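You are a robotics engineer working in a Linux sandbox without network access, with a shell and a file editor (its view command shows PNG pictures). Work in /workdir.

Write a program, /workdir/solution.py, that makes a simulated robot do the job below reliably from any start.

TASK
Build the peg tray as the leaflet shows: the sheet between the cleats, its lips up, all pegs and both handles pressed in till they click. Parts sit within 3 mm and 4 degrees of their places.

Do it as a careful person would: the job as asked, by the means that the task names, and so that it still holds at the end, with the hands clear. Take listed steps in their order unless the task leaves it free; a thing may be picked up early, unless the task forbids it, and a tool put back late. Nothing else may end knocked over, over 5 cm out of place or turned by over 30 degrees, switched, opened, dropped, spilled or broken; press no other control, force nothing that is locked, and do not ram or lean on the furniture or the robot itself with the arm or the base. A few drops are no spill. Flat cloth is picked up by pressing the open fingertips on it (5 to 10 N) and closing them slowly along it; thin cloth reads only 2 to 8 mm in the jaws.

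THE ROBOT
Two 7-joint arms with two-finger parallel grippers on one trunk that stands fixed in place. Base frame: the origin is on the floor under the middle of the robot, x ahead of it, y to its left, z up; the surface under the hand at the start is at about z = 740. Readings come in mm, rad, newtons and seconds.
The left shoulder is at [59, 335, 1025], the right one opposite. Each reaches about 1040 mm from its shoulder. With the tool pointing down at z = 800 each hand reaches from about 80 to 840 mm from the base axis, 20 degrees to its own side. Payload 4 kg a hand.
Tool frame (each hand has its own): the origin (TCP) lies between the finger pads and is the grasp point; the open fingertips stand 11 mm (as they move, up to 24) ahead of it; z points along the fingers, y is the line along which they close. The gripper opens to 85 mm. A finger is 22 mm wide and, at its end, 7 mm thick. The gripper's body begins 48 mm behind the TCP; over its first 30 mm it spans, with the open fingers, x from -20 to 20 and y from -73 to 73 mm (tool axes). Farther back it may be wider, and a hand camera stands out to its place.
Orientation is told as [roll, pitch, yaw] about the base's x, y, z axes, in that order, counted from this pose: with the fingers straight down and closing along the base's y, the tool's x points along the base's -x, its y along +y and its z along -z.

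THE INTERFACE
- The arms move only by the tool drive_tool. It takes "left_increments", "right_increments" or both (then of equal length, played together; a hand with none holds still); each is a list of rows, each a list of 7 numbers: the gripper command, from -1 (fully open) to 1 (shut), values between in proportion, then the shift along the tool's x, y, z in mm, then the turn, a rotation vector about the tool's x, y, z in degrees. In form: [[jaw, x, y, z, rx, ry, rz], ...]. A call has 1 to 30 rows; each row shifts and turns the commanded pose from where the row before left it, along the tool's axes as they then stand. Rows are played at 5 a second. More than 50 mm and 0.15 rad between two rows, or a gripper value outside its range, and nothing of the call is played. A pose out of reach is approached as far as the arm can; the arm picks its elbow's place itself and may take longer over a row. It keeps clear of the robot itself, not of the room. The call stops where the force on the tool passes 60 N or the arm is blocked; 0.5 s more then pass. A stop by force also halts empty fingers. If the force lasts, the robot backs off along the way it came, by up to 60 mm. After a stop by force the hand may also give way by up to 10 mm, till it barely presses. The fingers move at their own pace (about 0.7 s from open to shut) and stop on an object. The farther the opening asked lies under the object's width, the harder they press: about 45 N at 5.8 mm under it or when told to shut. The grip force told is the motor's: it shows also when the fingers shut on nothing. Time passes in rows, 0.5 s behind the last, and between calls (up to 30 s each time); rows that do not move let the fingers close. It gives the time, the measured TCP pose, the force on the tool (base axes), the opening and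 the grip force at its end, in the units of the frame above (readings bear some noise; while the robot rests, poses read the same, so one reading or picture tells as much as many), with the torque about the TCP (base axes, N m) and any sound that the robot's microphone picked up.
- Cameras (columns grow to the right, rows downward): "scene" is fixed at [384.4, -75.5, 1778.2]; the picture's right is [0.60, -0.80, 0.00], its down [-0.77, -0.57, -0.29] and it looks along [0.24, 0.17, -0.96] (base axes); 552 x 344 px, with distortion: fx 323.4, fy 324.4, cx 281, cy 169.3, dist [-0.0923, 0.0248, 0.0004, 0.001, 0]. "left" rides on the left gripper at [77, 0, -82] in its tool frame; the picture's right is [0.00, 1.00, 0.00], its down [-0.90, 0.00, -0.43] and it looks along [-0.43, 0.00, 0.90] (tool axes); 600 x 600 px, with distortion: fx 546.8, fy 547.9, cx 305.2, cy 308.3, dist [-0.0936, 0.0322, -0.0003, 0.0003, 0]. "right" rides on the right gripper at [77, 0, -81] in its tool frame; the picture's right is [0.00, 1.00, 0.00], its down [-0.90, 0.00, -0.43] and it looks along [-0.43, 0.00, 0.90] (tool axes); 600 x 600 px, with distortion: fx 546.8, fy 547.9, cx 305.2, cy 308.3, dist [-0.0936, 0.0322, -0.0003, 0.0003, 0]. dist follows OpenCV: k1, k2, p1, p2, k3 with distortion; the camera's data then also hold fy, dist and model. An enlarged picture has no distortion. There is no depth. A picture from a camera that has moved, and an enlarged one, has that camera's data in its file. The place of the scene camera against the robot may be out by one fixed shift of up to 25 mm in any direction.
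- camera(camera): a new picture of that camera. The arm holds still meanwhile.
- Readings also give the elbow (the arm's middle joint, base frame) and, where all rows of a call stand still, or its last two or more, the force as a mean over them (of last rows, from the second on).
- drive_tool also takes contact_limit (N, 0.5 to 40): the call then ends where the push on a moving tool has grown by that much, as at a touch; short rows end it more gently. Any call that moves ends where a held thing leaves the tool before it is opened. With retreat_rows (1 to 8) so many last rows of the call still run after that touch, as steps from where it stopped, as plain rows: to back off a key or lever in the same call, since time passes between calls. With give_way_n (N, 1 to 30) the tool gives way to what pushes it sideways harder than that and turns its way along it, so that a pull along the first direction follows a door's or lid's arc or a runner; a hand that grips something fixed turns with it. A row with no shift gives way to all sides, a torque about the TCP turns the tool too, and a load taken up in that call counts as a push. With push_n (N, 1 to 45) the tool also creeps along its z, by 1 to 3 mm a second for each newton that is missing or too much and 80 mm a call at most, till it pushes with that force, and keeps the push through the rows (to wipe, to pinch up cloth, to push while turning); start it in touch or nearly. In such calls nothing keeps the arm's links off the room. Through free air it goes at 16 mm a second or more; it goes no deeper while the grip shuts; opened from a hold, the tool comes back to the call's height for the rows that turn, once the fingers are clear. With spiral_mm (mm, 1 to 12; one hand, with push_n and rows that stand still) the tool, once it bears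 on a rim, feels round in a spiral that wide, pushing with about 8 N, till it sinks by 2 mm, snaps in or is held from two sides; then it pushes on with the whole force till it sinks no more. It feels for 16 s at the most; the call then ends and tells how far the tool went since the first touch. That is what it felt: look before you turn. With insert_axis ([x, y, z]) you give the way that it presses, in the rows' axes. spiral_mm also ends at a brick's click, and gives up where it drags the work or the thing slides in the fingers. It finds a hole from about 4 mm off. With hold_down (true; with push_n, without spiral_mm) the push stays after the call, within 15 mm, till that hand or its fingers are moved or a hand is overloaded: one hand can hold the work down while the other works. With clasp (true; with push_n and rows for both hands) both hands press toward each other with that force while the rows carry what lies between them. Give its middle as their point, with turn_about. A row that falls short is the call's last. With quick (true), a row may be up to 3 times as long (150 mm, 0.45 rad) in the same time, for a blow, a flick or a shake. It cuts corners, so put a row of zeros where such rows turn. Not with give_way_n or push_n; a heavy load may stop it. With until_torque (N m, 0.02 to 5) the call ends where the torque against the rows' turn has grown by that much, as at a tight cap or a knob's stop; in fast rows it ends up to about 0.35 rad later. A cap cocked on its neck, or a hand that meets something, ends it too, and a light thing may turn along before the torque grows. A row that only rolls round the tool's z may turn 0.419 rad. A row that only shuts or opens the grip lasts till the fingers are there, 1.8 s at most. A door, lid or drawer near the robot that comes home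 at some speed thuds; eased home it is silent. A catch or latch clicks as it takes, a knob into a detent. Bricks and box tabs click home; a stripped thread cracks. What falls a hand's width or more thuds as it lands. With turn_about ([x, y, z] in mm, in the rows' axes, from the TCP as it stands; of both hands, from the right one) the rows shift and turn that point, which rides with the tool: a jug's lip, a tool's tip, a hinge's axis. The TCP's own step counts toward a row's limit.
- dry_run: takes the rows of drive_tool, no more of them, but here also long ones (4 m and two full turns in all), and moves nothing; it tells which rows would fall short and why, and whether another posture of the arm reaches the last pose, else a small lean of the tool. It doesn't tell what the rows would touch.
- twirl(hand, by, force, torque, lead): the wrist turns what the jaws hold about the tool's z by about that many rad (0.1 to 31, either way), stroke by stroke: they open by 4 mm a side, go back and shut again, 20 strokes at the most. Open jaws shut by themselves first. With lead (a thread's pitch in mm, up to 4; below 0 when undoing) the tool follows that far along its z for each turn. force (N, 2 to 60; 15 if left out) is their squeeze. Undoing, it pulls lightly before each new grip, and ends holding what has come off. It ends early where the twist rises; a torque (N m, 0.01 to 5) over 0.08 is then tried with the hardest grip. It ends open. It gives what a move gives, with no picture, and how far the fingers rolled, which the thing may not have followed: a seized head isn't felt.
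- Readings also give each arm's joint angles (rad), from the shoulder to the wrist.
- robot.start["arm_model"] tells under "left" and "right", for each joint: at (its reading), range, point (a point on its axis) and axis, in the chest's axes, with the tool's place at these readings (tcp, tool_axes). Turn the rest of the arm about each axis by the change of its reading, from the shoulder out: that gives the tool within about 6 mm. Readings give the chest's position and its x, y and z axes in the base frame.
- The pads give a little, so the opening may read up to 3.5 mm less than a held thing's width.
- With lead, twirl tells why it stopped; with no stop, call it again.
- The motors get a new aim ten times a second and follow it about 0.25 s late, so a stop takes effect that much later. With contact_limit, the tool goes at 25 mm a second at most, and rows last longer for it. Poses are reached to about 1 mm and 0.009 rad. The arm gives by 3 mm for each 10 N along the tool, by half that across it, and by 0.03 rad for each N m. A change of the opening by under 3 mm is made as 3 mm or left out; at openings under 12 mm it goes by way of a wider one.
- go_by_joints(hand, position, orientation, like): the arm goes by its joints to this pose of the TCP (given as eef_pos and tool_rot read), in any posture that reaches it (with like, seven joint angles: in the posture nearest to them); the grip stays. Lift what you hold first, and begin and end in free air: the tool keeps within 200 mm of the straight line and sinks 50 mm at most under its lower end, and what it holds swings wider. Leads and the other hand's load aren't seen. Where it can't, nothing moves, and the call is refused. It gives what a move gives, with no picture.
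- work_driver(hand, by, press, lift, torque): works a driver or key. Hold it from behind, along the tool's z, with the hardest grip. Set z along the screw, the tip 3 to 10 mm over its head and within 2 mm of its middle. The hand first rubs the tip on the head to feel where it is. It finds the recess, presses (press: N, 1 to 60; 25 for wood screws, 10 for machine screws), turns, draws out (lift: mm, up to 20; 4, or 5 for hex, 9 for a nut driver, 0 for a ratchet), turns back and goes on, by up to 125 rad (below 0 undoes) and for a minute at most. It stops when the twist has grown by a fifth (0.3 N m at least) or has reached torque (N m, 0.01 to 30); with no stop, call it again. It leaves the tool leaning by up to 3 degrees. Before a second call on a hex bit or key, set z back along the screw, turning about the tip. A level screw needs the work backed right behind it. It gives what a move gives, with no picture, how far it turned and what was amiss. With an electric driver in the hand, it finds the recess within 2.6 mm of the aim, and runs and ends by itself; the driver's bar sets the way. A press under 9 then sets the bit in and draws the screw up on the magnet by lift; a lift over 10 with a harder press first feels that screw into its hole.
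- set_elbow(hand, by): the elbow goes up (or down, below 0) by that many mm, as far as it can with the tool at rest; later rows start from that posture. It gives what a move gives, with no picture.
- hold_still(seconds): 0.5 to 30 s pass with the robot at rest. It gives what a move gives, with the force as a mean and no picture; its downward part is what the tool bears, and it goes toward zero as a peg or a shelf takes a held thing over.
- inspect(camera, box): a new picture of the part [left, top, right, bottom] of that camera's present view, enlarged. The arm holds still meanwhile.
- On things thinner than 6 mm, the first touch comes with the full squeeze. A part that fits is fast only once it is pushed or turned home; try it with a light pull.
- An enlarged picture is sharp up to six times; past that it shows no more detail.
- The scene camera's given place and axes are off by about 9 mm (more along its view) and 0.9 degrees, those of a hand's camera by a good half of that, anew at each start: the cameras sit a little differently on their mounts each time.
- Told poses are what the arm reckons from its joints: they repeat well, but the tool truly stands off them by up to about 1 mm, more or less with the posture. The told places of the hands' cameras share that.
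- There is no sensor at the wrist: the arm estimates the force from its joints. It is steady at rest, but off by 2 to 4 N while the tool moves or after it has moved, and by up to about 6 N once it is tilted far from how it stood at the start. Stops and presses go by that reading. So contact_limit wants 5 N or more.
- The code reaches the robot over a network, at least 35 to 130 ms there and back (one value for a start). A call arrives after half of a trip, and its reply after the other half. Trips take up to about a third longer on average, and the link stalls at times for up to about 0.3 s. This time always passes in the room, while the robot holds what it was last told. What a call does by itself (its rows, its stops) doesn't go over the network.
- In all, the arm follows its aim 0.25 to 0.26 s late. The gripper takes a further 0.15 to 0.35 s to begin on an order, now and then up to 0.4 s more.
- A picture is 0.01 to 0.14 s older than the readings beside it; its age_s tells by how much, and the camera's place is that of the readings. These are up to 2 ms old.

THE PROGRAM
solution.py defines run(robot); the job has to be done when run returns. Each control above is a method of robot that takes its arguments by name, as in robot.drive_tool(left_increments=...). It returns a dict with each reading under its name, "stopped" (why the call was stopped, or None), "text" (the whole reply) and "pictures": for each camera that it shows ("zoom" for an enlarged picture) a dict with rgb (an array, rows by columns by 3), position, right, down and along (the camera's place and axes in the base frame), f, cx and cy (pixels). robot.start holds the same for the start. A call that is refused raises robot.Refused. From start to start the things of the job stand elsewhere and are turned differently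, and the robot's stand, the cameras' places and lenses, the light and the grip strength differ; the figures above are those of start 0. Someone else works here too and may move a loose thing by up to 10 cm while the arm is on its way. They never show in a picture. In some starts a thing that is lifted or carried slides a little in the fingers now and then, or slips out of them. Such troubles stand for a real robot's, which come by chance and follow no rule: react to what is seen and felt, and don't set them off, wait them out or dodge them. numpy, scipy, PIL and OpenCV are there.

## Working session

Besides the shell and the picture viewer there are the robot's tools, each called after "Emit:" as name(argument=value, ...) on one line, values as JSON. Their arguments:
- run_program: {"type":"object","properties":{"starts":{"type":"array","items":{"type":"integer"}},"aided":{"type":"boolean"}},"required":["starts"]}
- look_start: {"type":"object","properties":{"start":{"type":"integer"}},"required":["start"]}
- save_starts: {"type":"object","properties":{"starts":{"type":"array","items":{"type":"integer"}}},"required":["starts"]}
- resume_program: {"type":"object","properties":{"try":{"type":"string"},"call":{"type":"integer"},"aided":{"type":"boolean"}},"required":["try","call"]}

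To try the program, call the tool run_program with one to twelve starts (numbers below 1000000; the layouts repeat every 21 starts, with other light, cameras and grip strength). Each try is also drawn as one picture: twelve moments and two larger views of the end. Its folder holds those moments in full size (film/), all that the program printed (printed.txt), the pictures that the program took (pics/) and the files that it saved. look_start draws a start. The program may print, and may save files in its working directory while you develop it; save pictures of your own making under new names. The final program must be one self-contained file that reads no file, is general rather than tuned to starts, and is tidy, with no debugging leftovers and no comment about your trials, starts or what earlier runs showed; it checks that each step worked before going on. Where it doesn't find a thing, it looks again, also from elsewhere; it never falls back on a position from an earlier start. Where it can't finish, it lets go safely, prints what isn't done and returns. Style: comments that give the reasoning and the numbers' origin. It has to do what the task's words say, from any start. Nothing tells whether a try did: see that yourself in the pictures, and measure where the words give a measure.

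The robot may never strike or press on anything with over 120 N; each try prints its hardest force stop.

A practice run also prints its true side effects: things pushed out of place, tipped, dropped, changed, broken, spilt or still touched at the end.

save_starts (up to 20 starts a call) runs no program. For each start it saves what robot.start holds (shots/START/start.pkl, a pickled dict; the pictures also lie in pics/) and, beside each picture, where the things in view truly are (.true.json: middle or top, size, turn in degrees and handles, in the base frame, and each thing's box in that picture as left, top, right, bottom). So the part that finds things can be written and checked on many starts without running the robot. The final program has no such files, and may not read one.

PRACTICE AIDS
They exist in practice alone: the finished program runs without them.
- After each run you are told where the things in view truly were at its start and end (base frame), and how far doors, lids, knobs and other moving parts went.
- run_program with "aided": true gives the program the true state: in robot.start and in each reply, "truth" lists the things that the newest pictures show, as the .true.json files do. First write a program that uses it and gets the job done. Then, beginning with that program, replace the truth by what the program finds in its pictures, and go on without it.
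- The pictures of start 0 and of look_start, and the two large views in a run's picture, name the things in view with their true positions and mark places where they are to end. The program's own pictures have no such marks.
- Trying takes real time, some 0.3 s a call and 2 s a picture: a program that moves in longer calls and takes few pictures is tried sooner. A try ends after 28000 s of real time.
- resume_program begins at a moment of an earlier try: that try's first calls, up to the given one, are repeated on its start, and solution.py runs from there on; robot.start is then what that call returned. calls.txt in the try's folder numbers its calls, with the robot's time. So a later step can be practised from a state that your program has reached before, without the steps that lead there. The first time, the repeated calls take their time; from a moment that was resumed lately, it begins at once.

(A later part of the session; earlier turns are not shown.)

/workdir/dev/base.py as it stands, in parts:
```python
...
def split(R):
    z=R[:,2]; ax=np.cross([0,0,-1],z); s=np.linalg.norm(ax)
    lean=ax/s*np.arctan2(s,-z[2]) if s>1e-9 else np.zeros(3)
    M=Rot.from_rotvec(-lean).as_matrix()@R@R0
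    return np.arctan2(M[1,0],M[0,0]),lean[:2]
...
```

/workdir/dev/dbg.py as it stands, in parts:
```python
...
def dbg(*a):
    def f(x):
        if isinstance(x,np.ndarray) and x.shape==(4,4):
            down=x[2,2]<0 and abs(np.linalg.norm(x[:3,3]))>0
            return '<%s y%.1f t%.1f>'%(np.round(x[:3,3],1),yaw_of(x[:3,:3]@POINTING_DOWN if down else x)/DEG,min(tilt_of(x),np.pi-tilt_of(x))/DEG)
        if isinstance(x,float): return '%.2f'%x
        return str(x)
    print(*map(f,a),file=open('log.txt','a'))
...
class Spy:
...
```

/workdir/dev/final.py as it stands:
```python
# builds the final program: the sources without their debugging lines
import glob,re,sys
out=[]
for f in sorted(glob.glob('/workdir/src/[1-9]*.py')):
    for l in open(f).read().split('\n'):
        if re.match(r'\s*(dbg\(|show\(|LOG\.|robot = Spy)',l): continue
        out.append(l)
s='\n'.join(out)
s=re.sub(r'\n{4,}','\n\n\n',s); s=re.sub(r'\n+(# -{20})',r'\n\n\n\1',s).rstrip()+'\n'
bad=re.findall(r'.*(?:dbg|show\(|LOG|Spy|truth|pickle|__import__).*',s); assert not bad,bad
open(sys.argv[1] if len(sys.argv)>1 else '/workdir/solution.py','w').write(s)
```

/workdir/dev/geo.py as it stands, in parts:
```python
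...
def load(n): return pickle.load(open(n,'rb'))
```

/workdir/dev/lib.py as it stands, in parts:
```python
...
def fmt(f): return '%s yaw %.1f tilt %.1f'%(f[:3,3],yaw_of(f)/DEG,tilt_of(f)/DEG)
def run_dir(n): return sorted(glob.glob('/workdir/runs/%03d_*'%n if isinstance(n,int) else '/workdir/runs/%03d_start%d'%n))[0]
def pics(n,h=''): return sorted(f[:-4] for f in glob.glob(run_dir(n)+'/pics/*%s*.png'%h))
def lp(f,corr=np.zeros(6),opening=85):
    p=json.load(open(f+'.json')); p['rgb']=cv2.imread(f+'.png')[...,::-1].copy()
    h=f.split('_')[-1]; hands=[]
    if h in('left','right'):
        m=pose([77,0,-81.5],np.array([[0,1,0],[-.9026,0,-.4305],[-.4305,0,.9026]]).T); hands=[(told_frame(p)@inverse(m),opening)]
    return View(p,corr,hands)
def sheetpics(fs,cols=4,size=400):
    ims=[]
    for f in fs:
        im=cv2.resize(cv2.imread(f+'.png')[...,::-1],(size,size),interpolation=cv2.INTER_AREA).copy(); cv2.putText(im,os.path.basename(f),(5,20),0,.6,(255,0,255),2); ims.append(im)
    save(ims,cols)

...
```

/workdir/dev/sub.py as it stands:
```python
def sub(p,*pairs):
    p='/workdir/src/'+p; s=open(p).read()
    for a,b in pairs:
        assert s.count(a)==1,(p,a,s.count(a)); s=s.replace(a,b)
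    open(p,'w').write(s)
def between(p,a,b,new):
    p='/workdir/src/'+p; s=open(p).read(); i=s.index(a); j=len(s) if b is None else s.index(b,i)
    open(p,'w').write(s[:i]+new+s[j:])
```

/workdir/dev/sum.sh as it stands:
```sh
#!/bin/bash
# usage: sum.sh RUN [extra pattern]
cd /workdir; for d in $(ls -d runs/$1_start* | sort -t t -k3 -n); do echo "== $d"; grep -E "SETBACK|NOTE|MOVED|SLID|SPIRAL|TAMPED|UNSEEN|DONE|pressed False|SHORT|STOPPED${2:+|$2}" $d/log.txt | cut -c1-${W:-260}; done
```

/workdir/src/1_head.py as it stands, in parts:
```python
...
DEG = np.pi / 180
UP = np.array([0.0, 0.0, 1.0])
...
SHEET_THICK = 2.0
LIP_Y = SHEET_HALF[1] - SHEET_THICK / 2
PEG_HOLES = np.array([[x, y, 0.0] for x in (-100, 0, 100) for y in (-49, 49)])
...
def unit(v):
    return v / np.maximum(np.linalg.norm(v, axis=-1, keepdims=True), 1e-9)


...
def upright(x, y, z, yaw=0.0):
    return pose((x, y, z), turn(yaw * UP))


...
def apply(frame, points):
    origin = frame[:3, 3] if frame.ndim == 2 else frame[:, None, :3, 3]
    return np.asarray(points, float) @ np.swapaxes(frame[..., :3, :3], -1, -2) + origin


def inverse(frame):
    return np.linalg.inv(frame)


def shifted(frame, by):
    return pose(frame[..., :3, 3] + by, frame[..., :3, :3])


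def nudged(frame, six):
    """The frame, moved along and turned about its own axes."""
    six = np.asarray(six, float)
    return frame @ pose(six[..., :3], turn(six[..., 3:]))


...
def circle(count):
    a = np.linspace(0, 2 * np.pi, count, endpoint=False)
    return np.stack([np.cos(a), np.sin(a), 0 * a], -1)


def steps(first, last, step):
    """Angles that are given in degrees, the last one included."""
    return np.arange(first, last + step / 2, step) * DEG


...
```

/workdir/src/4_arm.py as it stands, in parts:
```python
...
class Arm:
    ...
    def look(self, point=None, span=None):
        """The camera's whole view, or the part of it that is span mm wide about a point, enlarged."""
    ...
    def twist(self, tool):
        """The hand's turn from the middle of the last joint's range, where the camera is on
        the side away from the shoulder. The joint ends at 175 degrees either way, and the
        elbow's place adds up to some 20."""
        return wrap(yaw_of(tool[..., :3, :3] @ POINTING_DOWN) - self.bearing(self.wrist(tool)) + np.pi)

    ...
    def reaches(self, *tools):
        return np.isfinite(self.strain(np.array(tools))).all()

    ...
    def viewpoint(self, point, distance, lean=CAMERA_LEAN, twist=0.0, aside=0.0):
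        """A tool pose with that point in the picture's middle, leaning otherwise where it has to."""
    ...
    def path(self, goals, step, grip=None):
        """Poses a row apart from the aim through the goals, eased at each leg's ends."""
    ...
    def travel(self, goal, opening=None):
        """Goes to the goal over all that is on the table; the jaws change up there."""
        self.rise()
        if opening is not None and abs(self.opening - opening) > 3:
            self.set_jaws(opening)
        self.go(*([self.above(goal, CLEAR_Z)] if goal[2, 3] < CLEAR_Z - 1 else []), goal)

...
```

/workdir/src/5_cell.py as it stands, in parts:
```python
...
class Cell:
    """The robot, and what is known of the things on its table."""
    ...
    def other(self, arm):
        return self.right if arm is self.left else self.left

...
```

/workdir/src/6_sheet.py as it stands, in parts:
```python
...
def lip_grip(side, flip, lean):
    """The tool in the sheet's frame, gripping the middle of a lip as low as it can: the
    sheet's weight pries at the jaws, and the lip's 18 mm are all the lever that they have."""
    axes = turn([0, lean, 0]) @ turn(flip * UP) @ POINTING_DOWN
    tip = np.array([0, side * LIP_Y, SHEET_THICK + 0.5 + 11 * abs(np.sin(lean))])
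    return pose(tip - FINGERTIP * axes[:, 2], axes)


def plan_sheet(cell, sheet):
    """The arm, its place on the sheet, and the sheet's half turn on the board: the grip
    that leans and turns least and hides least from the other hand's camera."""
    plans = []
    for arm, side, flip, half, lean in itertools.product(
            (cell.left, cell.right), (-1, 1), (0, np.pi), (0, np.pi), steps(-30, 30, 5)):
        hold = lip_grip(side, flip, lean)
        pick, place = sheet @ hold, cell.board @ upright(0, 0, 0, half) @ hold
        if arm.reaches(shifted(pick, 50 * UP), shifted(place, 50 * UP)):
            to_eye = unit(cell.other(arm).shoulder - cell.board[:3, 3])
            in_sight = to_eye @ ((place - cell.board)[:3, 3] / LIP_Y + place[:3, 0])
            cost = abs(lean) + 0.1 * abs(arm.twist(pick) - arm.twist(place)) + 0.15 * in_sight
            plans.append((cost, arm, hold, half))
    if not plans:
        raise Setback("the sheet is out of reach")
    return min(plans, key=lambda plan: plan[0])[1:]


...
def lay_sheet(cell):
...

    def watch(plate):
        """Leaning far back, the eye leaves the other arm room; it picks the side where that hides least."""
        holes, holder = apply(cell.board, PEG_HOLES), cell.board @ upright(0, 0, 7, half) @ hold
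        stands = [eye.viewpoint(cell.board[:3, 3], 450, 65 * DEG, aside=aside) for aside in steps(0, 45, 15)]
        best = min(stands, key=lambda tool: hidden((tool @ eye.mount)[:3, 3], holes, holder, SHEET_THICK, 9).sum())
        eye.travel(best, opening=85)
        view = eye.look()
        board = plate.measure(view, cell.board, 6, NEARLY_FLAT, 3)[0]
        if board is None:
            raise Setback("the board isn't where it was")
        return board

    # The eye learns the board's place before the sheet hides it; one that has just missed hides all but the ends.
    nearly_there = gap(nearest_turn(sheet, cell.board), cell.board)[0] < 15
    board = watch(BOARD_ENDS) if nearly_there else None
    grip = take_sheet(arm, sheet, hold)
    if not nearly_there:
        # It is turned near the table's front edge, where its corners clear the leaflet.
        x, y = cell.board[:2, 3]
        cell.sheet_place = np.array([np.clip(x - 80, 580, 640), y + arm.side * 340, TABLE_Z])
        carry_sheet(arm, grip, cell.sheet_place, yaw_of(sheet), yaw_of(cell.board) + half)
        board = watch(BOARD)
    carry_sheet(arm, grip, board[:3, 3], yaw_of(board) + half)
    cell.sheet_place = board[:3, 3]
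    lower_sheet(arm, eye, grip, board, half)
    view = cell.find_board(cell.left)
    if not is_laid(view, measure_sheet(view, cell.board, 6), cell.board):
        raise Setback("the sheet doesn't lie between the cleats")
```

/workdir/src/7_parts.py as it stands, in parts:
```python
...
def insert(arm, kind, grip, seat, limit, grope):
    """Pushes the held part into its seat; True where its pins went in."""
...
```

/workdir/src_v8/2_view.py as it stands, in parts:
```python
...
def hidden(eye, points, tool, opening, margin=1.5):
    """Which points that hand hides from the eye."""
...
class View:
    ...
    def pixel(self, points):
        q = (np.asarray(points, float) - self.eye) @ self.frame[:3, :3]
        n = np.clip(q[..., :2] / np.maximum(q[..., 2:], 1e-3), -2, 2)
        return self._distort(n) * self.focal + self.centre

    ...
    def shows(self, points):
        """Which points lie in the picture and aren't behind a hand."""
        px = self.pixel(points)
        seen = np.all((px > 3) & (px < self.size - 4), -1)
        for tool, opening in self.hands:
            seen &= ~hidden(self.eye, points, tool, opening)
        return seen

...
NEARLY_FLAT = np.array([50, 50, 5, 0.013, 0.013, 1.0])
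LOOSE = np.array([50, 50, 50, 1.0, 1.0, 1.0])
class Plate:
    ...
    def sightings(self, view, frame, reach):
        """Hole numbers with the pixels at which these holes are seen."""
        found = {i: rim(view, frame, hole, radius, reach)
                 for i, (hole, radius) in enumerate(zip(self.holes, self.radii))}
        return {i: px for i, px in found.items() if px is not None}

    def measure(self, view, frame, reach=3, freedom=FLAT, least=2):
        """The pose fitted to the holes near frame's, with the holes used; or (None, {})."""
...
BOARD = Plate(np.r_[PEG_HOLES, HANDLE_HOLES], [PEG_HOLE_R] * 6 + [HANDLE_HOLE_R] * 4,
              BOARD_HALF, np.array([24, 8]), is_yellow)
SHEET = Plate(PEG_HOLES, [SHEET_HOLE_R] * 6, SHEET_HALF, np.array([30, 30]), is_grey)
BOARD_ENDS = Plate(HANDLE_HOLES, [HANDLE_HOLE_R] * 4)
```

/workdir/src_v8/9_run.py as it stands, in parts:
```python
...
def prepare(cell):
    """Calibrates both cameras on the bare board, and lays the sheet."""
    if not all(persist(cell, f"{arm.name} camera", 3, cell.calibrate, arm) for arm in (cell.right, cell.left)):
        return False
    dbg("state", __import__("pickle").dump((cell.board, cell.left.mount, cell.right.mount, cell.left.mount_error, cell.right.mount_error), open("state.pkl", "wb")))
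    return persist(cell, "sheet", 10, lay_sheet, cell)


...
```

```bash
cd /workdir; export OMP_NUM_THREADS=1; sed -n '3,/^found/p' runs/051_start71/log.txt | cut -c1-200 | head -32; cat > /tmp/t3.py <<'E'
exec(open('/workdir/dev/lib.py').read())
fs=[p for p in pics((51,71),'right')]
print([os.path.basename(f) for f in fs])
sheetpics(fs[6:9],3,560)
E
python3 /tmp/t3.py; for d in runs/0[345]*; do [ -f $d/log.txt ] && awk -v d=${d#runs/} '/^sheet </{p=$0} /^sheet in board/{ if(p!=""){print d, $4; p=""} } /^UNSEEN/{ if(p!=""){print d,"UNSEEN"; p=""} }' $d/log.txt; done | awk '{split($1,a,"start"); L=a[2]%21; s[L]=s[L]" "$2} END{for(k in s) print k":"s[k]}' | sort -n
```

```text
state None
sheet <[758.2 533.1 740. ] y139.4 t0.0> plan left <[ 0. 94. 26.] y0.0 t0.0> 0
   felt l 104.50 <[697.6 462.3 766.7] y139.4 t0.3> aim-err [0. 0. 0.] F [2.2, 0.1, 1.1] o 25.00 ["stopped in row 9 (left hand): the force on the tool changed by as much as was asked; the commanded pos
depth [0.47 0.6  0.7 ]
   lifted 52 20.1 l 109.10 <[696.8 461.8 819.2] y139.4 t0.5> aim-err [-0.4  -0.25 -0.5 ] F [0.7, -0.7, -5.1] o 3.20 
   lifted 78 20.4 l 110.70 <[697.3 462.2 845.6] y139.4 t0.3> aim-err [-0.2  -0.07 -0.35] F [0.5, -0.6, -5.3] o 3.50 
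   lifted 14 20.2 l 134.20 <[666.5 212.6 859.3] y158.0 t0.1> aim-err [ 1.06 -0.58 -0.34] F [0.7, -0.9, -4.4] o 3.80 
UNSEEN
is_laid <[-1.   1.6  2. ] y-0.0 t1.2> 1.68
SETBACK sheet the sheet doesn't lie between the cleats 76 
is_laid <[-0.9  1.5  1.9] y-0.0 t1.3> 1.61
sheet <[737.5 171.2 758. ] y158.0 t1.3> plan left <[  2.  -94.   26.9] y0.0 t5.0> 0
   felt l 189.60 <[770.4 260.3 783.6] y158.0 t5.3> aim-err [0. 0. 0.] F [0.7, -1.6, 1.2] o 25.00 ["stopped in row 8 (left hand): the force on the tool changed by as much as was asked; the commanded po
depth [-0.69  0.59  0.97]
SETBACK sheet the jaws shut to 9.6 mm instead of 0.8 to 3.2 95 
is_laid <[-0.7  0.5 -0.5] y-0.2 t0.2> 0.93
found <[ 654.2 -102.3  758. ] y0.1 t0.0> <[ 604.1 -102.3  758. ] y0.3 t0.0> <[ 654.2 -150.3  758. ] y0.1 t0.0> <[ 604.1 -150.4  758. ] y-0.4 t0.0> <[ 654.2 -198.2  758. ] y0.2 t0.0> <[ 604.1 -198.3  7
['000_right', '006_right', '009_right', '012_right', '014_right', '017_right', '019_right', '022_right', '024_right', '071_right', '086_right', '105_right', '136_right', '344_right', '430_right']
0: 5 4 5 4
1: 6 6 6 6
2: 6 6 6 6 6 6
3: 6 6 6 6 6
4: 5 5
5: 6 6 6 6 6 6 6
6: 6 6 6 6 6 6 6 6
7: 6 6 6 6
8: 6 UNSEEN 6 6 UNSEEN 6 3 UNSEEN 6 UNSEEN 6 UNSEEN
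9: 6 6 6 6 6
10: 6 6 6 6 6
11: 6 6 6 5
12: 5 5 5 5 5 5 5
13: 4 5 4 4
14: 6 6 6 6 6 6 6 6 6 6 6
15: 5 5 5 5 5 5
16: 6 6 6
17: 6 6 6
18: 5 5 5 5 5
19: 6 6 6
20: 5
```

View /tmp/a.png

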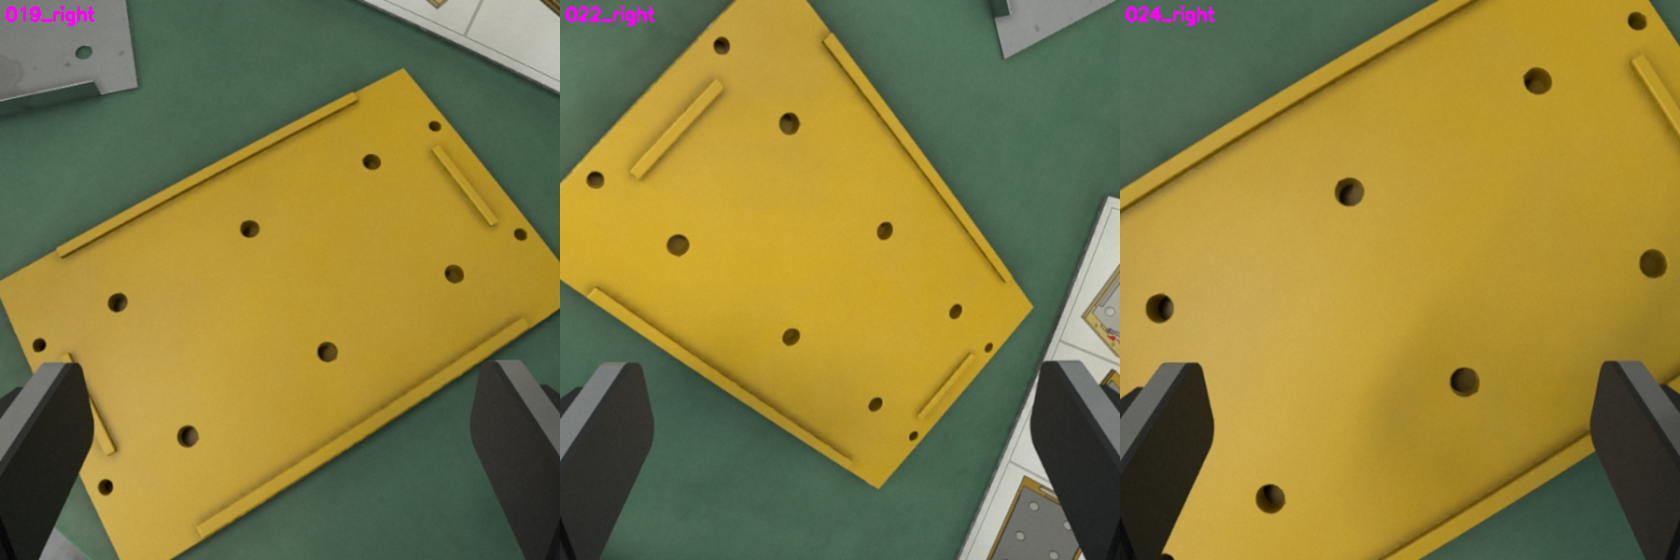

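```bash
cd /workdir; export OMP_NUM_THREADS=1; cat > /tmp/t3.py <<'E'
exec(open('/workdir/dev/lib.py').read())
fs=[p for p in pics((51,71),'right')]
sheetpics(fs[9:11],2,600)
E
python3 /tmp/t3.py; sed -n '/^def hidden/,/^class View/p' src/2_view.py; sed -n '/def shows/,/def /p' src/2_view.py
```

```text
def hidden(eye, points, tool, opening, margin=1.5):
    """Which points that hand hides from the eye."""
    to_tool = inverse(tool)
    eye = apply(to_tool, eye)
    way = apply(to_tool, points) - eye + 1e-9
    behind = np.zeros(way.shape[:-1], bool)
    for low, high in hand_boxes(opening):
        a, b = (low - margin - eye) / way, (high + margin - eye) / way
        enter, leave = np.minimum(a, b).max(-1), np.maximum(a, b).min(-1)
        behind |= (0 < enter) & (enter < np.minimum(leave, 1))
    return behind


class View:
    def shows(self, points):
        """Which points lie in the picture and aren't behind a hand."""
        px = self.pixel(points)
        seen = np.all((px > 3) & (px < self.size - 4), -1)
        for tool, opening in self.hands:
            seen &= ~hidden(self.eye, points, tool, opening)
        return seen

    @staticmethod
    def _sample(image, pixels):
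```

View /tmp/a.png

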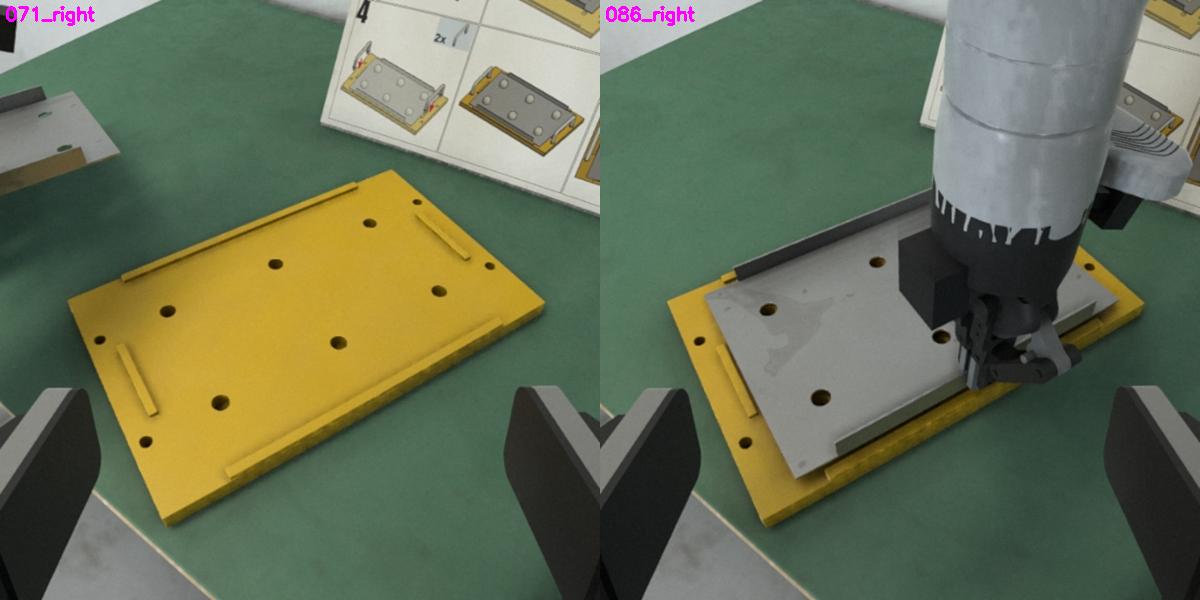

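```bash
cd /workdir; export OMP_NUM_THREADS=1; cat > /tmp/t4.py <<'E'
exec(open('/workdir/dev/lib.py').read())
for r in [(51,71),(50,71),(46,71),(38,50),(33,29),(42,50)]:
    d=run_dir(r); st=pickle.load(open(d+'/state.pkl','rb')); board,_,_,le,re=st[:5]
    fs=[p for p in pics(r,'right') if -0.85<json.load(open(p+'.json'))['along'][2]<-0.5]
    fs=[f for f in fs if int(os.path.basename(f)[:3])>40][:2]
    v0,v=lp(fs[0],re),lp(fs[1],re)
    b=BOARD.measure(v0,board,6,NEARLY_FLAT,3)[0]
    if b[0,0]>0: b=b@upright(0,0,0,np.pi)
    guess=b@upright(0,0,12,0); tool=guess@lip_grip(1,0,0); v.hands=v.hands+[(tool,3.5)]
    top=nudged(guess,[0,0,2,0,0,0])
    print(r,[os.path.basename(f) for f in fs],'shown',[round(v.shows(apply(top,h+7*circle(40))).mean(),2) for h in PEG_HOLES])
    for reach in (12,):
        s=SHEET.sightings(v,top,reach); print('   ',reach,{i:np.round(px-v.pixel(apply(top,PEG_HOLES[i])),1) for i,px in s.items()})
        m=SHEET.measure(v,top,reach,LOOSE,3)[0]; print('   ',None if m is None else fmt(inverse(b)@m))
        if m is not None: print('    second',SHEET.sightings(v,m,2).keys(),[round(v.shows(apply(m,h+7*circle(40))).mean(),2) for h in PEG_HOLES])
E
python3 /tmp/t4.py
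```

```text
(51, 71) ['071_right', '086_right'] shown [np.float64(0.0), np.float64(0.0), np.float64(0.62), np.float64(0.48), np.float64(1.0), np.float64(1.0)]
    12 {4: array([4.2, 9.2]), 5: array([2.8, 4.8])}
    None
(50, 71) ['071_right', '086_right'] shown [np.float64(0.0), np.float64(0.0), np.float64(0.62), np.float64(0.48), np.float64(1.0), np.float64(1.0)]
    12 {4: array([1.6, 9.6]), 5: array([0.3, 6.2])}
    None
(46, 71) ['069_right', '084_right'] shown [np.float64(0.0), np.float64(0.0), np.float64(0.62), np.float64(0.48), np.float64(1.0), np.float64(1.0)]
    12 {4: array([2.4, 8.7]), 5: array([0. , 4.2])}
    None
(38, 50) ['065_right', '080_right'] shown [np.float64(0.0), np.float64(0.0), np.float64(0.7), np.float64(0.48), np.float64(1.0), np.float64(1.0)]
    12 {2: array([-1. ,  7.1]), 4: array([-0.2,  7.3]), 5: array([-1.6,  4.7])}
    [2.1  1.34 9.44] yaw -0.1 tilt 2.2
    second dict_keys([2, 4, 5]) [np.float64(0.0), np.float64(0.0), np.float64(0.8), np.float64(0.62), np.float64(1.0), np.float64(1.0)]
(33, 29) ['054_right', '058_right'] shown [np.float64(0.0), np.float64(0.0), np.float64(0.57), np.float64(0.28), np.float64(1.0), np.float64(1.0)]
    12 {4: array([3.3, 1.7]), 5: array([ 2.1, -1.4])}
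    None
(42, 50) ['064_right', '079_right'] shown [np.float64(0.0), np.float64(0.0), np.float64(0.72), np.float64(0.48), np.float64(1.0), np.float64(1.0)]
    12 {2: array([0.2, 7.4]), 4: array([1.2, 7.6]), 5: array([0.1, 4.5])}
    [1.07 1.65 8.98] yaw 0.0 tilt 2.4
    second dict_keys([2, 4, 5]) [np.float64(0.0), np.float64(0.0), np.float64(0.78), np.float64(0.57), np.float64(1.0), np.float64(1.0)]
```

```bash
cd /workdir; export OMP_NUM_THREADS=1; cat > /tmp/t5.py <<'E'
exec(open('/workdir/dev/lib.py').read())
class R: pass
truth={}
for f in glob.glob('/workdir/shots/*/pics/000_scene.true.json'):
    truth[int(f.split('/')[3])%21]=json.load(open(f))['things']
r=R(); r.start=pickle.load(open('/workdir/shots/0/start.pkl','rb')); cell=Cell(r)
for L in sorted(truth):
    T=truth[L]; b=[t for t in T if 'board' in t['name']][0]; s=[t for t in T if 'sheet' in t['name']][0]
    cell.board=upright(*b['centre'][:2],756,b['yaw']*DEG); sheet=upright(*s['centre'][:2],740,s['yaw']*DEG)
    plans=[]
    for arm, side, flip, half, lean in itertools.product((cell.left, cell.right), (-1, 1), (0, np.pi), (0, np.pi), steps(-30, 30, 5)):
        hold = lip_grip(side, flip, lean)
        pick, place = sheet @ hold, cell.board @ upright(0, 0, 0, half) @ hold
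        if arm.reaches(shifted(pick, 50 * UP), shifted(place, 50 * UP)):
            eye=cell.other(arm)
            to_eye = unit(eye.shoulder - cell.board[:3, 3])
            in_sight = to_eye @ ((place - cell.board)[:3, 3] / LIP_Y + place[:3, 0])
            cost = abs(lean) + 0.1 * abs(arm.twist(pick) - arm.twist(place)) + 0.15 * in_sight
            holes=apply(cell.board,PEG_HOLES)
            h=[int(hidden((eye.viewpoint(cell.board[:3, 3], 450, 65 * DEG, aside=a)@eye.mount)[:3,3],holes,shifted(place,7*UP),2,9).sum()) for a in steps(0,45,15)]
            plans.append((cost,arm.name,side,round(flip/DEG),round(half/DEG),round(lean/DEG),round(abs(arm.twist(pick) - arm.twist(place))/DEG),h))
    plans.sort(); a=plans[0]; c=min(plans,key=lambda p:p[0]+0.3*max(min(p[-1])-2,0))
    print(L,'%.2f'%a[0],a[1:],'' if c is a else '  -> %.2f %s'%(c[0],c[1:]))
E
python3 /tmp/t5.py
```

```text
0 0.16 ('left', -1, 0, 0, 0, 113, [2, 1, 1, 1]) 
1 0.19 ('left', 1, 180, 180, 0, 78, [4, 3, 1, 1]) 
2 -0.06 ('left', -1, 0, 180, 5, 21, [0, 0, 0, 0]) 
3 -0.13 ('left', -1, 0, 0, 0, 33, [0, 0, 0, 0]) 
4 0.52 ('left', 1, 180, 180, -15, 131, [4, 3, 2, 2]) 
5 -0.05 ('left', 1, 180, 0, -5, 26, [0, 0, 0, 0]) 
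6 0.05 ('left', -1, 0, 0, 10, 12, [0, 0, 0, 0]) 
7 0.03 ('left', -1, 0, 180, 10, 12, [0, 0, 0, 0]) 
8 0.15 ('left', -1, 180, 0, 0, 52, [4, 4, 5, 6])   -> 0.17 ('left', -1, 0, 180, 5, 146, [0, 0, 0, 0])
9 0.01 ('left', -1, 180, 180, 0, 111, [0, 0, 1, 1]) 
10 -0.14 ('left', 1, 180, 0, 0, 23, [1, 0, 0, 0]) 
11 -0.04 ('left', 1, 180, 0, -5, 20, [1, 0, 0, 0]) 
12 0.44 ('left', -1, 180, 0, -5, 79, [4, 3, 1, 1]) 
13 0.27 ('left', -1, 180, 180, 0, 39, [6, 4, 3, 2]) 
14 -0.12 ('left', -1, 0, 180, 0, 36, [0, 0, 0, 0]) 
15 0.09 ('left', -1, 0, 180, 0, 4, [4, 3, 2, 1]) 
16 -0.18 ('left', 1, 180, 0, 0, 2, [0, 0, 0, 0]) 
17 -0.11 ('left', -1, 0, 180, 0, 43, [0, 0, 0, 0]) 
18 0.25 ('left', -1, 0, 180, 5, 109, [3, 1, 1, 1]) 
19 0.13 ('left', 1, 0, 0, -15, 18, [0, 0, 0, 0]) 
20 0.33 ('left', -1, 180, 180, 0, 65, [3, 3, 1, 1]) 
```

```bash
cd /workdir; python3 - <<'E'
import sys; sys.path.insert(0,'dev')
from sub import sub
sub('6_sheet.py',('''def plan_sheet(cell, sheet):
''','''def lookout(cell, eye, holder):
    """The pose from which the eye sees most holes past the hand that lays the sheet, and how many
    are still hidden. Leaning far back, it leaves the other arm room."""
    holes, holder = apply(cell.board, PEG_HOLES), shifted(holder, 7 * UP)
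    tools = [eye.viewpoint(cell.board[:3, 3], 450, 65 * DEG, aside=aside) for aside in steps(0, 45, 15)]
    counts = [hidden((tool @ eye.mount)[:3, 3], holes, holder, SHEET_THICK, 9).sum() for tool in tools]
    return tools[np.argmin(counts)], min(counts)


def plan_sheet(cell, sheet):
'''),
('''            cost = abs(lean) + 0.1 * abs(arm.twist(pick) - arm.twist(place)) + 0.15 * in_sight
''','''            # The fit needs three of the six holes, and one to spare.
            lacking = max(lookout(cell, cell.other(arm), place)[1] - 2, 0)
            cost = abs(lean) + 0.1 * abs(arm.twist(pick) - arm.twist(place)) + 0.15 * in_sight + 0.3 * lacking
'''),
('''        """Leaning far back, the eye leaves the other arm room; it picks the side where that hides least."""
        holes, holder = apply(cell.board, PEG_HOLES), cell.board @ upright(0, 0, 7, half) @ hold
        stands = [eye.viewpoint(cell.board[:3, 3], 450, 65 * DEG, aside=aside) for aside in steps(0, 45, 15)]
        best = min(stands, key=lambda tool: hidden((tool @ eye.mount)[:3, 3], holes, holder, SHEET_THICK, 9).sum())
        eye.travel(best, opening=85)
        view = eye.look()
        board = plate.measure(view, cell.board, 6, NEARLY_FLAT, 3)[0]
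''','''        eye.travel(lookout(cell, eye, cell.board @ upright(0, 0, 0, half) @ hold)[0], opening=85)
        board = plate.measure(eye.look(), cell.board, 6, NEARLY_FLAT, 3)[0]
'''),
('    def watch(plate):','    def sight(plate):'),('board = watch(BOARD_ENDS)','board = sight(BOARD_ENDS)'),('board = watch(BOARD)','board = sight(BOARD)'))
E
cat > dev/e13.py <<'E'

def run(robot):
    robot=Spy(robot); cell=Cell(robot)
    dbg("DONE", prepare(cell), cell.reply["time_s"], __import__("time").process_time())
E
dev/mk.sh dev/e13.py
```

```text
(no output)
```

Emit:
run_program(starts=[71,50,29,8,68,75], aided=true)

```text
start 71: the program ran to its end; ended at 186 s after 100 calls; force stops 0; side effects: none; picture: runs/052_start71/film.png
truly, at the start (base frame, mm): tray board middle [738.0, 173.0, 750.0], turned -22.0 degrees; facing sheet middle [758.0, 534.0, 749.0], turned -41.0 degrees; locating peg middle [605.0, -102.0, 761.0], turned -90.0 degrees; locating peg middle [605.0, -150.0, 761.0], turned -90.0 degrees; locating peg middle [605.0, -198.0, 761.0], turned -90.0 degrees; locating peg middle [655.0, -102.0, 761.0], turned -90.0 degrees; locating peg middle [655.0, -150.0, 761.0], turned -90.0 degrees; locating peg middle [655.0, -198.0, 761.0], turned -90.0 degrees; carrying handle middle [790.0, -115.0, 775.0], turned -90.0 degrees; carrying handle middle [790.0, -185.0, 775.0], turned -90.0 degrees
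truly, at the end (base frame, mm): tray board middle [738.0, 173.0, 750.0], turned -22.0 degrees; facing sheet middle [737.0, 173.0, 765.0], turned 158.0 degrees; locating peg middle [605.0, -102.0, 761.0], turned -90.0 degrees; locating peg middle [605.0, -150.0, 761.0], turned -90.0 degrees; locating peg middle [605.0, -198.0, 761.0], turned -90.0 degrees; locating peg middle [655.0, -102.0, 761.0], turned -90.0 degrees; locating peg middle [655.0, -150.0, 761.0], turned -90.0 degrees; locating peg middle [655.0, -198.0, 761.0], turned -90.0 degrees; carrying handle middle [790.0, -115.0, 775.0], turned -90.0 degrees; carrying handle middle [790.0, -185.0, 775.0], turned -90.0 degrees

start 50: the program ran to its end; ended at 177 s after 93 calls; force stops 0; side effects: none; picture: runs/052_start50/film.png
truly, at the start (base frame, mm): tray board middle [738.0, 173.0, 750.0], turned -22.0 degrees; facing sheet middle [758.0, 534.0, 749.0], turned -41.0 degrees; locating peg middle [605.0, -102.0, 761.0], turned -90.0 degrees; locating peg middle [605.0, -150.0, 761.0], turned -90.0 degrees; locating peg middle [605.0, -198.0, 761.0], turned -90.0 degrees; locating peg middle [655.0, -102.0, 761.0], turned -90.0 degrees; locating peg middle [655.0, -150.0, 761.0], turned -90.0 degrees; locating peg middle [655.0, -198.0, 761.0], turned -90.0 degrees; carrying handle middle [790.0, -115.0, 775.0], turned -90.0 degrees; carrying handle middle [790.0, -185.0, 775.0], turned -90.0 degrees
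truly, at the end (base frame, mm): tray board middle [738.0, 173.0, 750.0], turned -22.0 degrees; facing sheet middle [738.0, 173.0, 765.0], turned 158.0 degrees; locating peg middle [605.0, -102.0, 761.0], turned -90.0 degrees; locating peg middle [605.0, -150.0, 761.0], turned -90.0 degrees; locating peg middle [605.0, -198.0, 761.0], turned -90.0 degrees; locating peg middle [655.0, -102.0, 761.0], turned -90.0 degrees; locating peg middle [655.0, -150.0, 761.0], turned -90.0 degrees; locating peg middle [655.0, -198.0, 761.0], turned -90.0 degrees; carrying handle middle [790.0, -115.0, 775.0], turned -90.0 degrees; carrying handle middle [790.0, -185.0, 775.0], turned -90.0 degrees

start 29: the program ran to its end; ended at 177 s after 96 calls; force stops 0; side effects: none; picture: runs/052_start29/film.png
truly, at the start (base frame, mm): tray board middle [738.0, 173.0, 750.0], turned -22.0 degrees; facing sheet middle [758.0, 534.0, 749.0], turned -41.0 degrees; locating peg middle [605.0, -102.0, 761.0], turned -90.0 degrees; locating peg middle [605.0, -150.0, 761.0], turned -90.0 degrees; locating peg middle [605.0, -198.0, 761.0], turned -90.0 degrees; locating peg middle [655.0, -102.0, 761.0], turned -90.0 degrees; locating peg middle [655.0, -150.0, 761.0], turned -90.0 degrees; locating peg middle [655.0, -198.0, 761.0], turned -90.0 degrees; carrying handle middle [790.0, -115.0, 775.0], turned -90.0 degrees; carrying handle middle [790.0, -185.0, 775.0], turned -90.0 degrees
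truly, at the end (base frame, mm): tray board middle [738.0, 173.0, 750.0], turned -22.0 degrees; facing sheet middle [738.0, 173.0, 765.0], turned 158.0 degrees; locating peg middle [605.0, -102.0, 761.0], turned -90.0 degrees; locating peg middle [605.0, -150.0, 761.0], turned -90.0 degrees; locating peg middle [605.0, -198.0, 761.0], turned -90.0 degrees; locating peg middle [655.0, -102.0, 761.0], turned -90.0 degrees; locating peg middle [655.0, -150.0, 761.0], turned -90.0 degrees; locating peg middle [655.0, -198.0, 761.0], turned -90.0 degrees; carrying handle middle [790.0, -115.0, 775.0], turned -90.0 degrees; carrying handle middle [790.0, -185.0, 775.0], turned -90.0 degrees

start 8: the program ran to its end; ended at 185 s after 99 calls; force stops 0; side effects: none; picture: runs/052_start8/film.png
truly, at the start (base frame, mm): tray board middle [738.0, 173.0, 750.0], turned -22.0 degrees; facing sheet middle [758.0, 534.0, 749.0], turned -41.0 degrees; locating peg middle [605.0, -102.0, 761.0], turned -90.0 degrees; locating peg middle [605.0, -150.0, 761.0], turned -90.0 degrees; locating peg middle [605.0, -198.0, 761.0], turned -90.0 degrees; locating peg middle [655.0, -102.0, 761.0], turned -90.0 degrees; locating peg middle [655.0, -150.0, 761.0], turned -90.0 degrees; locating peg middle [655.0, -198.0, 761.0], turned -90.0 degrees; carrying handle middle [790.0, -115.0, 775.0], turned -90.0 degrees; carrying handle middle [790.0, -185.0, 775.0], turned -90.0 degrees
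truly, at the end (base frame, mm): tray board middle [738.0, 173.0, 750.0], turned -22.0 degrees; facing sheet middle [738.0, 174.0, 765.0], turned 158.0 degrees; locating peg middle [605.0, -102.0, 761.0], turned -90.0 degrees; locating peg middle [605.0, -150.0, 761.0], turned -90.0 degrees; locating peg middle [605.0, -198.0, 761.0], turned -90.0 degrees; locating peg middle [655.0, -102.0, 761.0], turned -90.0 degrees; locating peg middle [655.0, -150.0, 761.0], turned -90.0 degrees; locating peg middle [655.0, -198.0, 761.0], turned -90.0 degrees; carrying handle middle [790.0, -115.0, 775.0], turned -90.0 degrees; carrying handle middle [790.0, -185.0, 775.0], turned -90.0 degrees

start 68: the program ran to its end; ended at 150 s after 77 calls; force stops 0; side effects: none; picture: runs/052_start68/film.png
truly, at the start (base frame, mm): tray board middle [671.0, 146.0, 750.0], turned -2.0 degrees; facing sheet middle [744.0, 428.0, 749.0], turned -3.0 degrees; locating peg middle [555.0, -152.0, 761.0], turned -90.0 degrees; locating peg middle [555.0, -200.0, 761.0], turned -90.0 degrees; locating peg middle [555.0, -248.0, 761.0], turned -90.0 degrees; locating peg middle [605.0, -152.0, 761.0], turned -90.0 degrees; locating peg middle [605.0, -200.0, 761.0], turned -90.0 degrees; locating peg middle [605.0, -248.0, 761.0], turned -90.0 degrees; carrying handle middle [740.0, -165.0, 775.0], turned -90.0 degrees; carrying handle middle [740.0, -235.0, 775.0], turned -90.0 degrees
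truly, at the end (base frame, mm): tray board middle [671.0, 146.0, 750.0], turned -2.0 degrees; facing sheet middle [671.0, 145.0, 765.0], turned -2.0 degrees; locating peg middle [555.0, -152.0, 761.0], turned -90.0 degrees; locating peg middle [555.0, -200.0, 761.0], turned -90.0 degrees; locating peg middle [555.0, -248.0, 761.0], turned -90.0 degrees; locating peg middle [605.0, -152.0, 761.0], turned -90.0 degrees; locating peg middle [605.0, -200.0, 761.0], turned -90.0 degrees; locating peg middle [605.0, -248.0, 761.0], turned -90.0 degrees; carrying handle middle [740.0, -165.0, 775.0], turned -90.0 degrees; carrying handle middle [740.0, -235.0, 775.0], turned -90.0 degrees

start 75: the program ran to its end; ended at 236 s after 132 calls; force stops 0; side effects: none; picture: runs/052_start75/film.png
truly, at the start (base frame, mm): tray board middle [711.0, 255.0, 750.0], turned -92.0 degrees; facing sheet middle [738.0, 602.0, 749.0], turned 6.0 degrees; locating peg middle [555.0, -52.0, 761.0], turned -90.0 degrees; locating peg middle [555.0, -100.0, 761.0], turned -90.0 degrees; locating peg middle [555.0, -148.0, 761.0], turned -90.0 degrees; locating peg middle [605.0, -52.0, 761.0], turned -90.0 degrees; locating peg middle [605.0, -100.0, 761.0], turned -90.0 degrees; locating peg middle [605.0, -148.0, 761.0], turned -90.0 degrees; carrying handle middle [740.0, -65.0, 775.0], turned -90.0 degrees; carrying handle middle [740.0, -135.0, 775.0], turned -90.0 degrees
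truly, at the end (base frame, mm): tray board middle [711.0, 255.0, 750.0], turned -92.0 degrees; facing sheet middle [711.0, 254.0, 765.0], turned -92.0 degrees; locating peg middle [555.0, -52.0, 761.0], turned -90.0 degrees; locating peg middle [555.0, -100.0, 761.0], turned -90.0 degrees; locating peg middle [555.0, -148.0, 761.0], turned -90.0 degrees; locating peg middle [605.0, -52.0, 761.0], turned -90.0 degrees; locating peg middle [605.0, -100.0, 761.0], turned -90.0 degrees; locating peg middle [605.0, -148.0, 761.0], turned -90.0 degrees; carrying handle middle [740.0, -65.0, 775.0], turned -90.0 degrees; carrying handle middle [740.0, -135.0, 775.0], turned -90.0 degrees
sheet: it slipped out of the jaws
```

```bash
cd /workdir; dev/sum.sh 052 | cut -c1-200; python3 dev/final.py; export OMP_NUM_THREADS=1; python3 -c "import solution; print('import ok')"; python3 -m pyflakes solution.py 2>&1 | head; awk 'length>120{print FILENAME": "FNR}' solution.py; wc -l solution.py; grep -n -i -E "start [0-9]|trial|earlier run|debug|open\(|truth|TODO" solution.py; cp solution.py dev/final_v2.py; rm -rf src_v9; cp -r src src_v9; md5sum solution.py; diff dev/final_v1.py dev/final_v2.py | head -220
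```

```text
== runs/052_start8
DONE True 184.80 23.90
== runs/052_start29
DONE True 176.80 24.10
== runs/052_start50
DONE True 177.30 23.44
== runs/052_start68
DONE True 150.40 25.55
== runs/052_start71
DONE True 185.90 24.91
== runs/052_start75
      NOTE [71 drive_tool 139.9] stopped in row 4 (left hand): the held thing left the tool; the commanded pose is now the measured one
SETBACK sheet it slipped out of the jaws 71 
DONE True 235.60 29.37
import ok
python3.13: No module named pyflakes
1916 solution.py
f031d89e4de1d7c407b970ba674b5d98  solution.py
49a50,52
> # Joint angles of either arm with the elbow up and outward, and every joint far from its ends.
> # The same pose with the shoulder half a turn round would leave joint 1 no room to reach across.
> AT_EASE = [-0.25, 0.5, -0.9, 1.45, 0.0, 0.7, 0.0]
832,833d834
<         # A posture with the elbow up, as at the start, and each wrist joint mid-range.
<         self.at_ease = [*self.reading("joint angles")[:4], 0.0, 0.7, 0.0]
1057c1058
<                                             orientation=angles.tolist(), like=self.at_ease)
---
>                                             orientation=angles.tolist(), like=AT_EASE)
1065c1066
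<         """Out to its own side, clear of the other arm and of the work."""
---
>         """Out to its own side, clear of the other arm and of the work, and into an easy posture."""
1069c1070,1071
<         if gap(self.aim, goal)[0] > 10 and not self.swing(goal):
---
>         twisted = abs(np.subtract(self.reading("joint angles"), AT_EASE)).max() > np.pi / 2
>         if (twisted or gap(self.aim, goal)[0] > 10) and not self.swing(goal):
1205a1208,1211
>     def park(self):
>         for arm in self.arms:
>             arm.park()
> 
1212c1218
<         """Sets down what is still held, opens the jaws and lifts both hands clear."""
---
>         """Sets down what is still held, opens the jaws and takes both hands clear."""
1220a1227
>         self.park()
1224a1232
>         self.park()
1263a1272,1280
> def lookout(cell, eye, holder):
>     """The pose from which the eye sees most holes past the hand that lays the sheet, and how many
>     are still hidden. Leaning far back, it leaves the other arm room."""
>     holes, holder = apply(cell.board, PEG_HOLES), shifted(holder, 7 * UP)
>     tools = [eye.viewpoint(cell.board[:3, 3], 450, 65 * DEG, aside=aside) for aside in steps(0, 45, 15)]
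>     counts = [hidden((tool @ eye.mount)[:3, 3], holes, holder, SHEET_THICK, 9).sum() for tool in tools]
>     return tools[np.argmin(counts)], min(counts)
> 
> 
1275c1292,1294
<             cost = abs(lean) + 0.1 * abs(arm.twist(pick) - arm.twist(place)) + 0.15 * in_sight
---
>             # The fit needs three of the six holes, and one to spare.
>             lacking = max(lookout(cell, cell.other(arm), place)[1] - 2, 0)
>             cost = abs(lean) + 0.1 * abs(arm.twist(pick) - arm.twist(place)) + 0.15 * in_sight + 0.3 * lacking
1328,1329c1347,1352
<     """Lifts till the far edge is 20 mm over the cleats; tells by how much. A weak or slipping grip lets
<     it hang by up to 25 degrees, which the jaws tell: 17 mm of droop for each mm that they are pried open."""
---
>     """Lifts till the far edge is 20 mm over the cleats; tells by how much. A weak or slipping grip
>     lets it hang by up to 25 degrees, which pries the jaws open. The harder they press, the less of the
>     lip can be left in them for that; so the droop is about 1 mm for each mm of prying and N of grip."""
>     def height():
>         return TABLE_Z + min(45 + (arm.opening - SHEET_THICK) * arm.reading("grasp_force"), 140)
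> 
1331c1354
<     while lift < (wanted := TABLE_Z + min(45 + 17 * (arm.opening - SHEET_THICK), 140) - (low @ grip)[2, 3]):
---
>     while lift < (wanted := height() - (low @ grip)[2, 3]):
1386,1393c1409,1411
<     def watch(plate):
<         """Leaning far back, the eye leaves the other arm room; it picks the side where that hides least."""
<         holes, holder = apply(cell.board, PEG_HOLES), cell.board @ upright(0, 0, 7, half) @ hold
<         stands = [eye.viewpoint(cell.board[:3, 3], 450, 65 * DEG, aside=aside) for aside in steps(0, 45, 15)]
<         best = min(stands, key=lambda tool: hidden((tool @ eye.mount)[:3, 3], holes, holder, SHEET_THICK, 9).sum())
<         eye.travel(best, opening=85)
<         view = eye.look()
<         board = plate.measure(view, cell.board, 6, NEARLY_FLAT, 3)[0]
---
>     def sight(plate):
>         eye.travel(lookout(cell, eye, cell.board @ upright(0, 0, 0, half) @ hold)[0], opening=85)
>         board = plate.measure(eye.look(), cell.board, 6, NEARLY_FLAT, 3)[0]
1400c1418
<     board = watch(BOARD_ENDS) if nearly_there else None
---
>     board = sight(BOARD_ENDS) if nearly_there else None
1407c1425
<         board = watch(BOARD)
---
>         board = sight(BOARD)
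1426c1444
< def pegs_in(view):
---
> def pegs_in(view, off_tray):
1428c1446
<             for score, spot in spots(view, PEG_STAND_Z + HEAD_SIDE) if score > 0.7]
---
>             for score, spot in spots(view, PEG_STAND_Z + HEAD_SIDE) if score > 0.7 and off_tray(spot)]
1432c1450
< def handles_in(view):
---
> def handles_in(view, off_tray):
1438,1439c1456,1457
<     best = (LIKELY, [])
<     for _, bar in bars(view, HANDLE_STAND_Z + BAR_Z, legs=False)[:8]:
---
>     best = (2 * LIKELY, [])
>     for bar in [bar for _, bar in bars(view, HANDLE_STAND_Z + BAR_Z, legs=False) if off_tray(bar)][:8]:
1441,1444c1459,1463
<         for side in (-1, 1) if mark > best[0] else ():
<             second, second_mark = fitted(first @ pose([0, side * 70, 0]))
<             if min(mark, second_mark) > best[0]:
<                 best = (min(mark, second_mark), [first, second])
---
>         for fellow in filter(off_tray, first @ pose(grid([0], (-70, 70)))) if mark > LIKELY else ():
>             second, second_mark = fitted(fellow)
>             distance, angle = gap(second, fellow)
>             if distance < BAR_R + 2 and angle < 4 * DEG and mark + second_mark > best[0]:
>                 best = (mark + second_mark, [first, second])
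1452c1471,1473
<     tray = terrain.under(apply(cell.board, BOARD_CORNERS))
---
>     # A lip or a cleat looks like a bar; taken to be as high as one, it seems to lie beside the board.
>     # No part in a stand is within 20 mm of the board, even where the two touch.
>     tray = terrain.under(apply(cell.board, BOARD_CORNERS), 20)
1456c1477
<             found = [frame for frame in finder(view) if not tray[terrain.cells(frame[:3, 3])]]
---
>             found = finder(view, lambda frame: not tray[terrain.cells(frame[:3, 3])])
1517,1518c1538
<     cell.left.park()
<     cell.right.park()
---
>     cell.park()
1645c1665
< def watch(arm, kind, grip, seat):
---
> def watch(arm, kind, grip, seat, been_in):
1664a1685,1687
>         # Pins that stick in their holes hide them still, and lift the light board: they have to go back down.
>         if been_in:
>             return grip, seat
1735c1758
<             grip, seat = watch(arm, kind, believed, seat)
---
>             grip, seat = watch(arm, kind, believed, seat, entries > 0)
1814,1815c1837
<         for arm in cell.arms:
<             arm.park()
---
>         cell.park()
```

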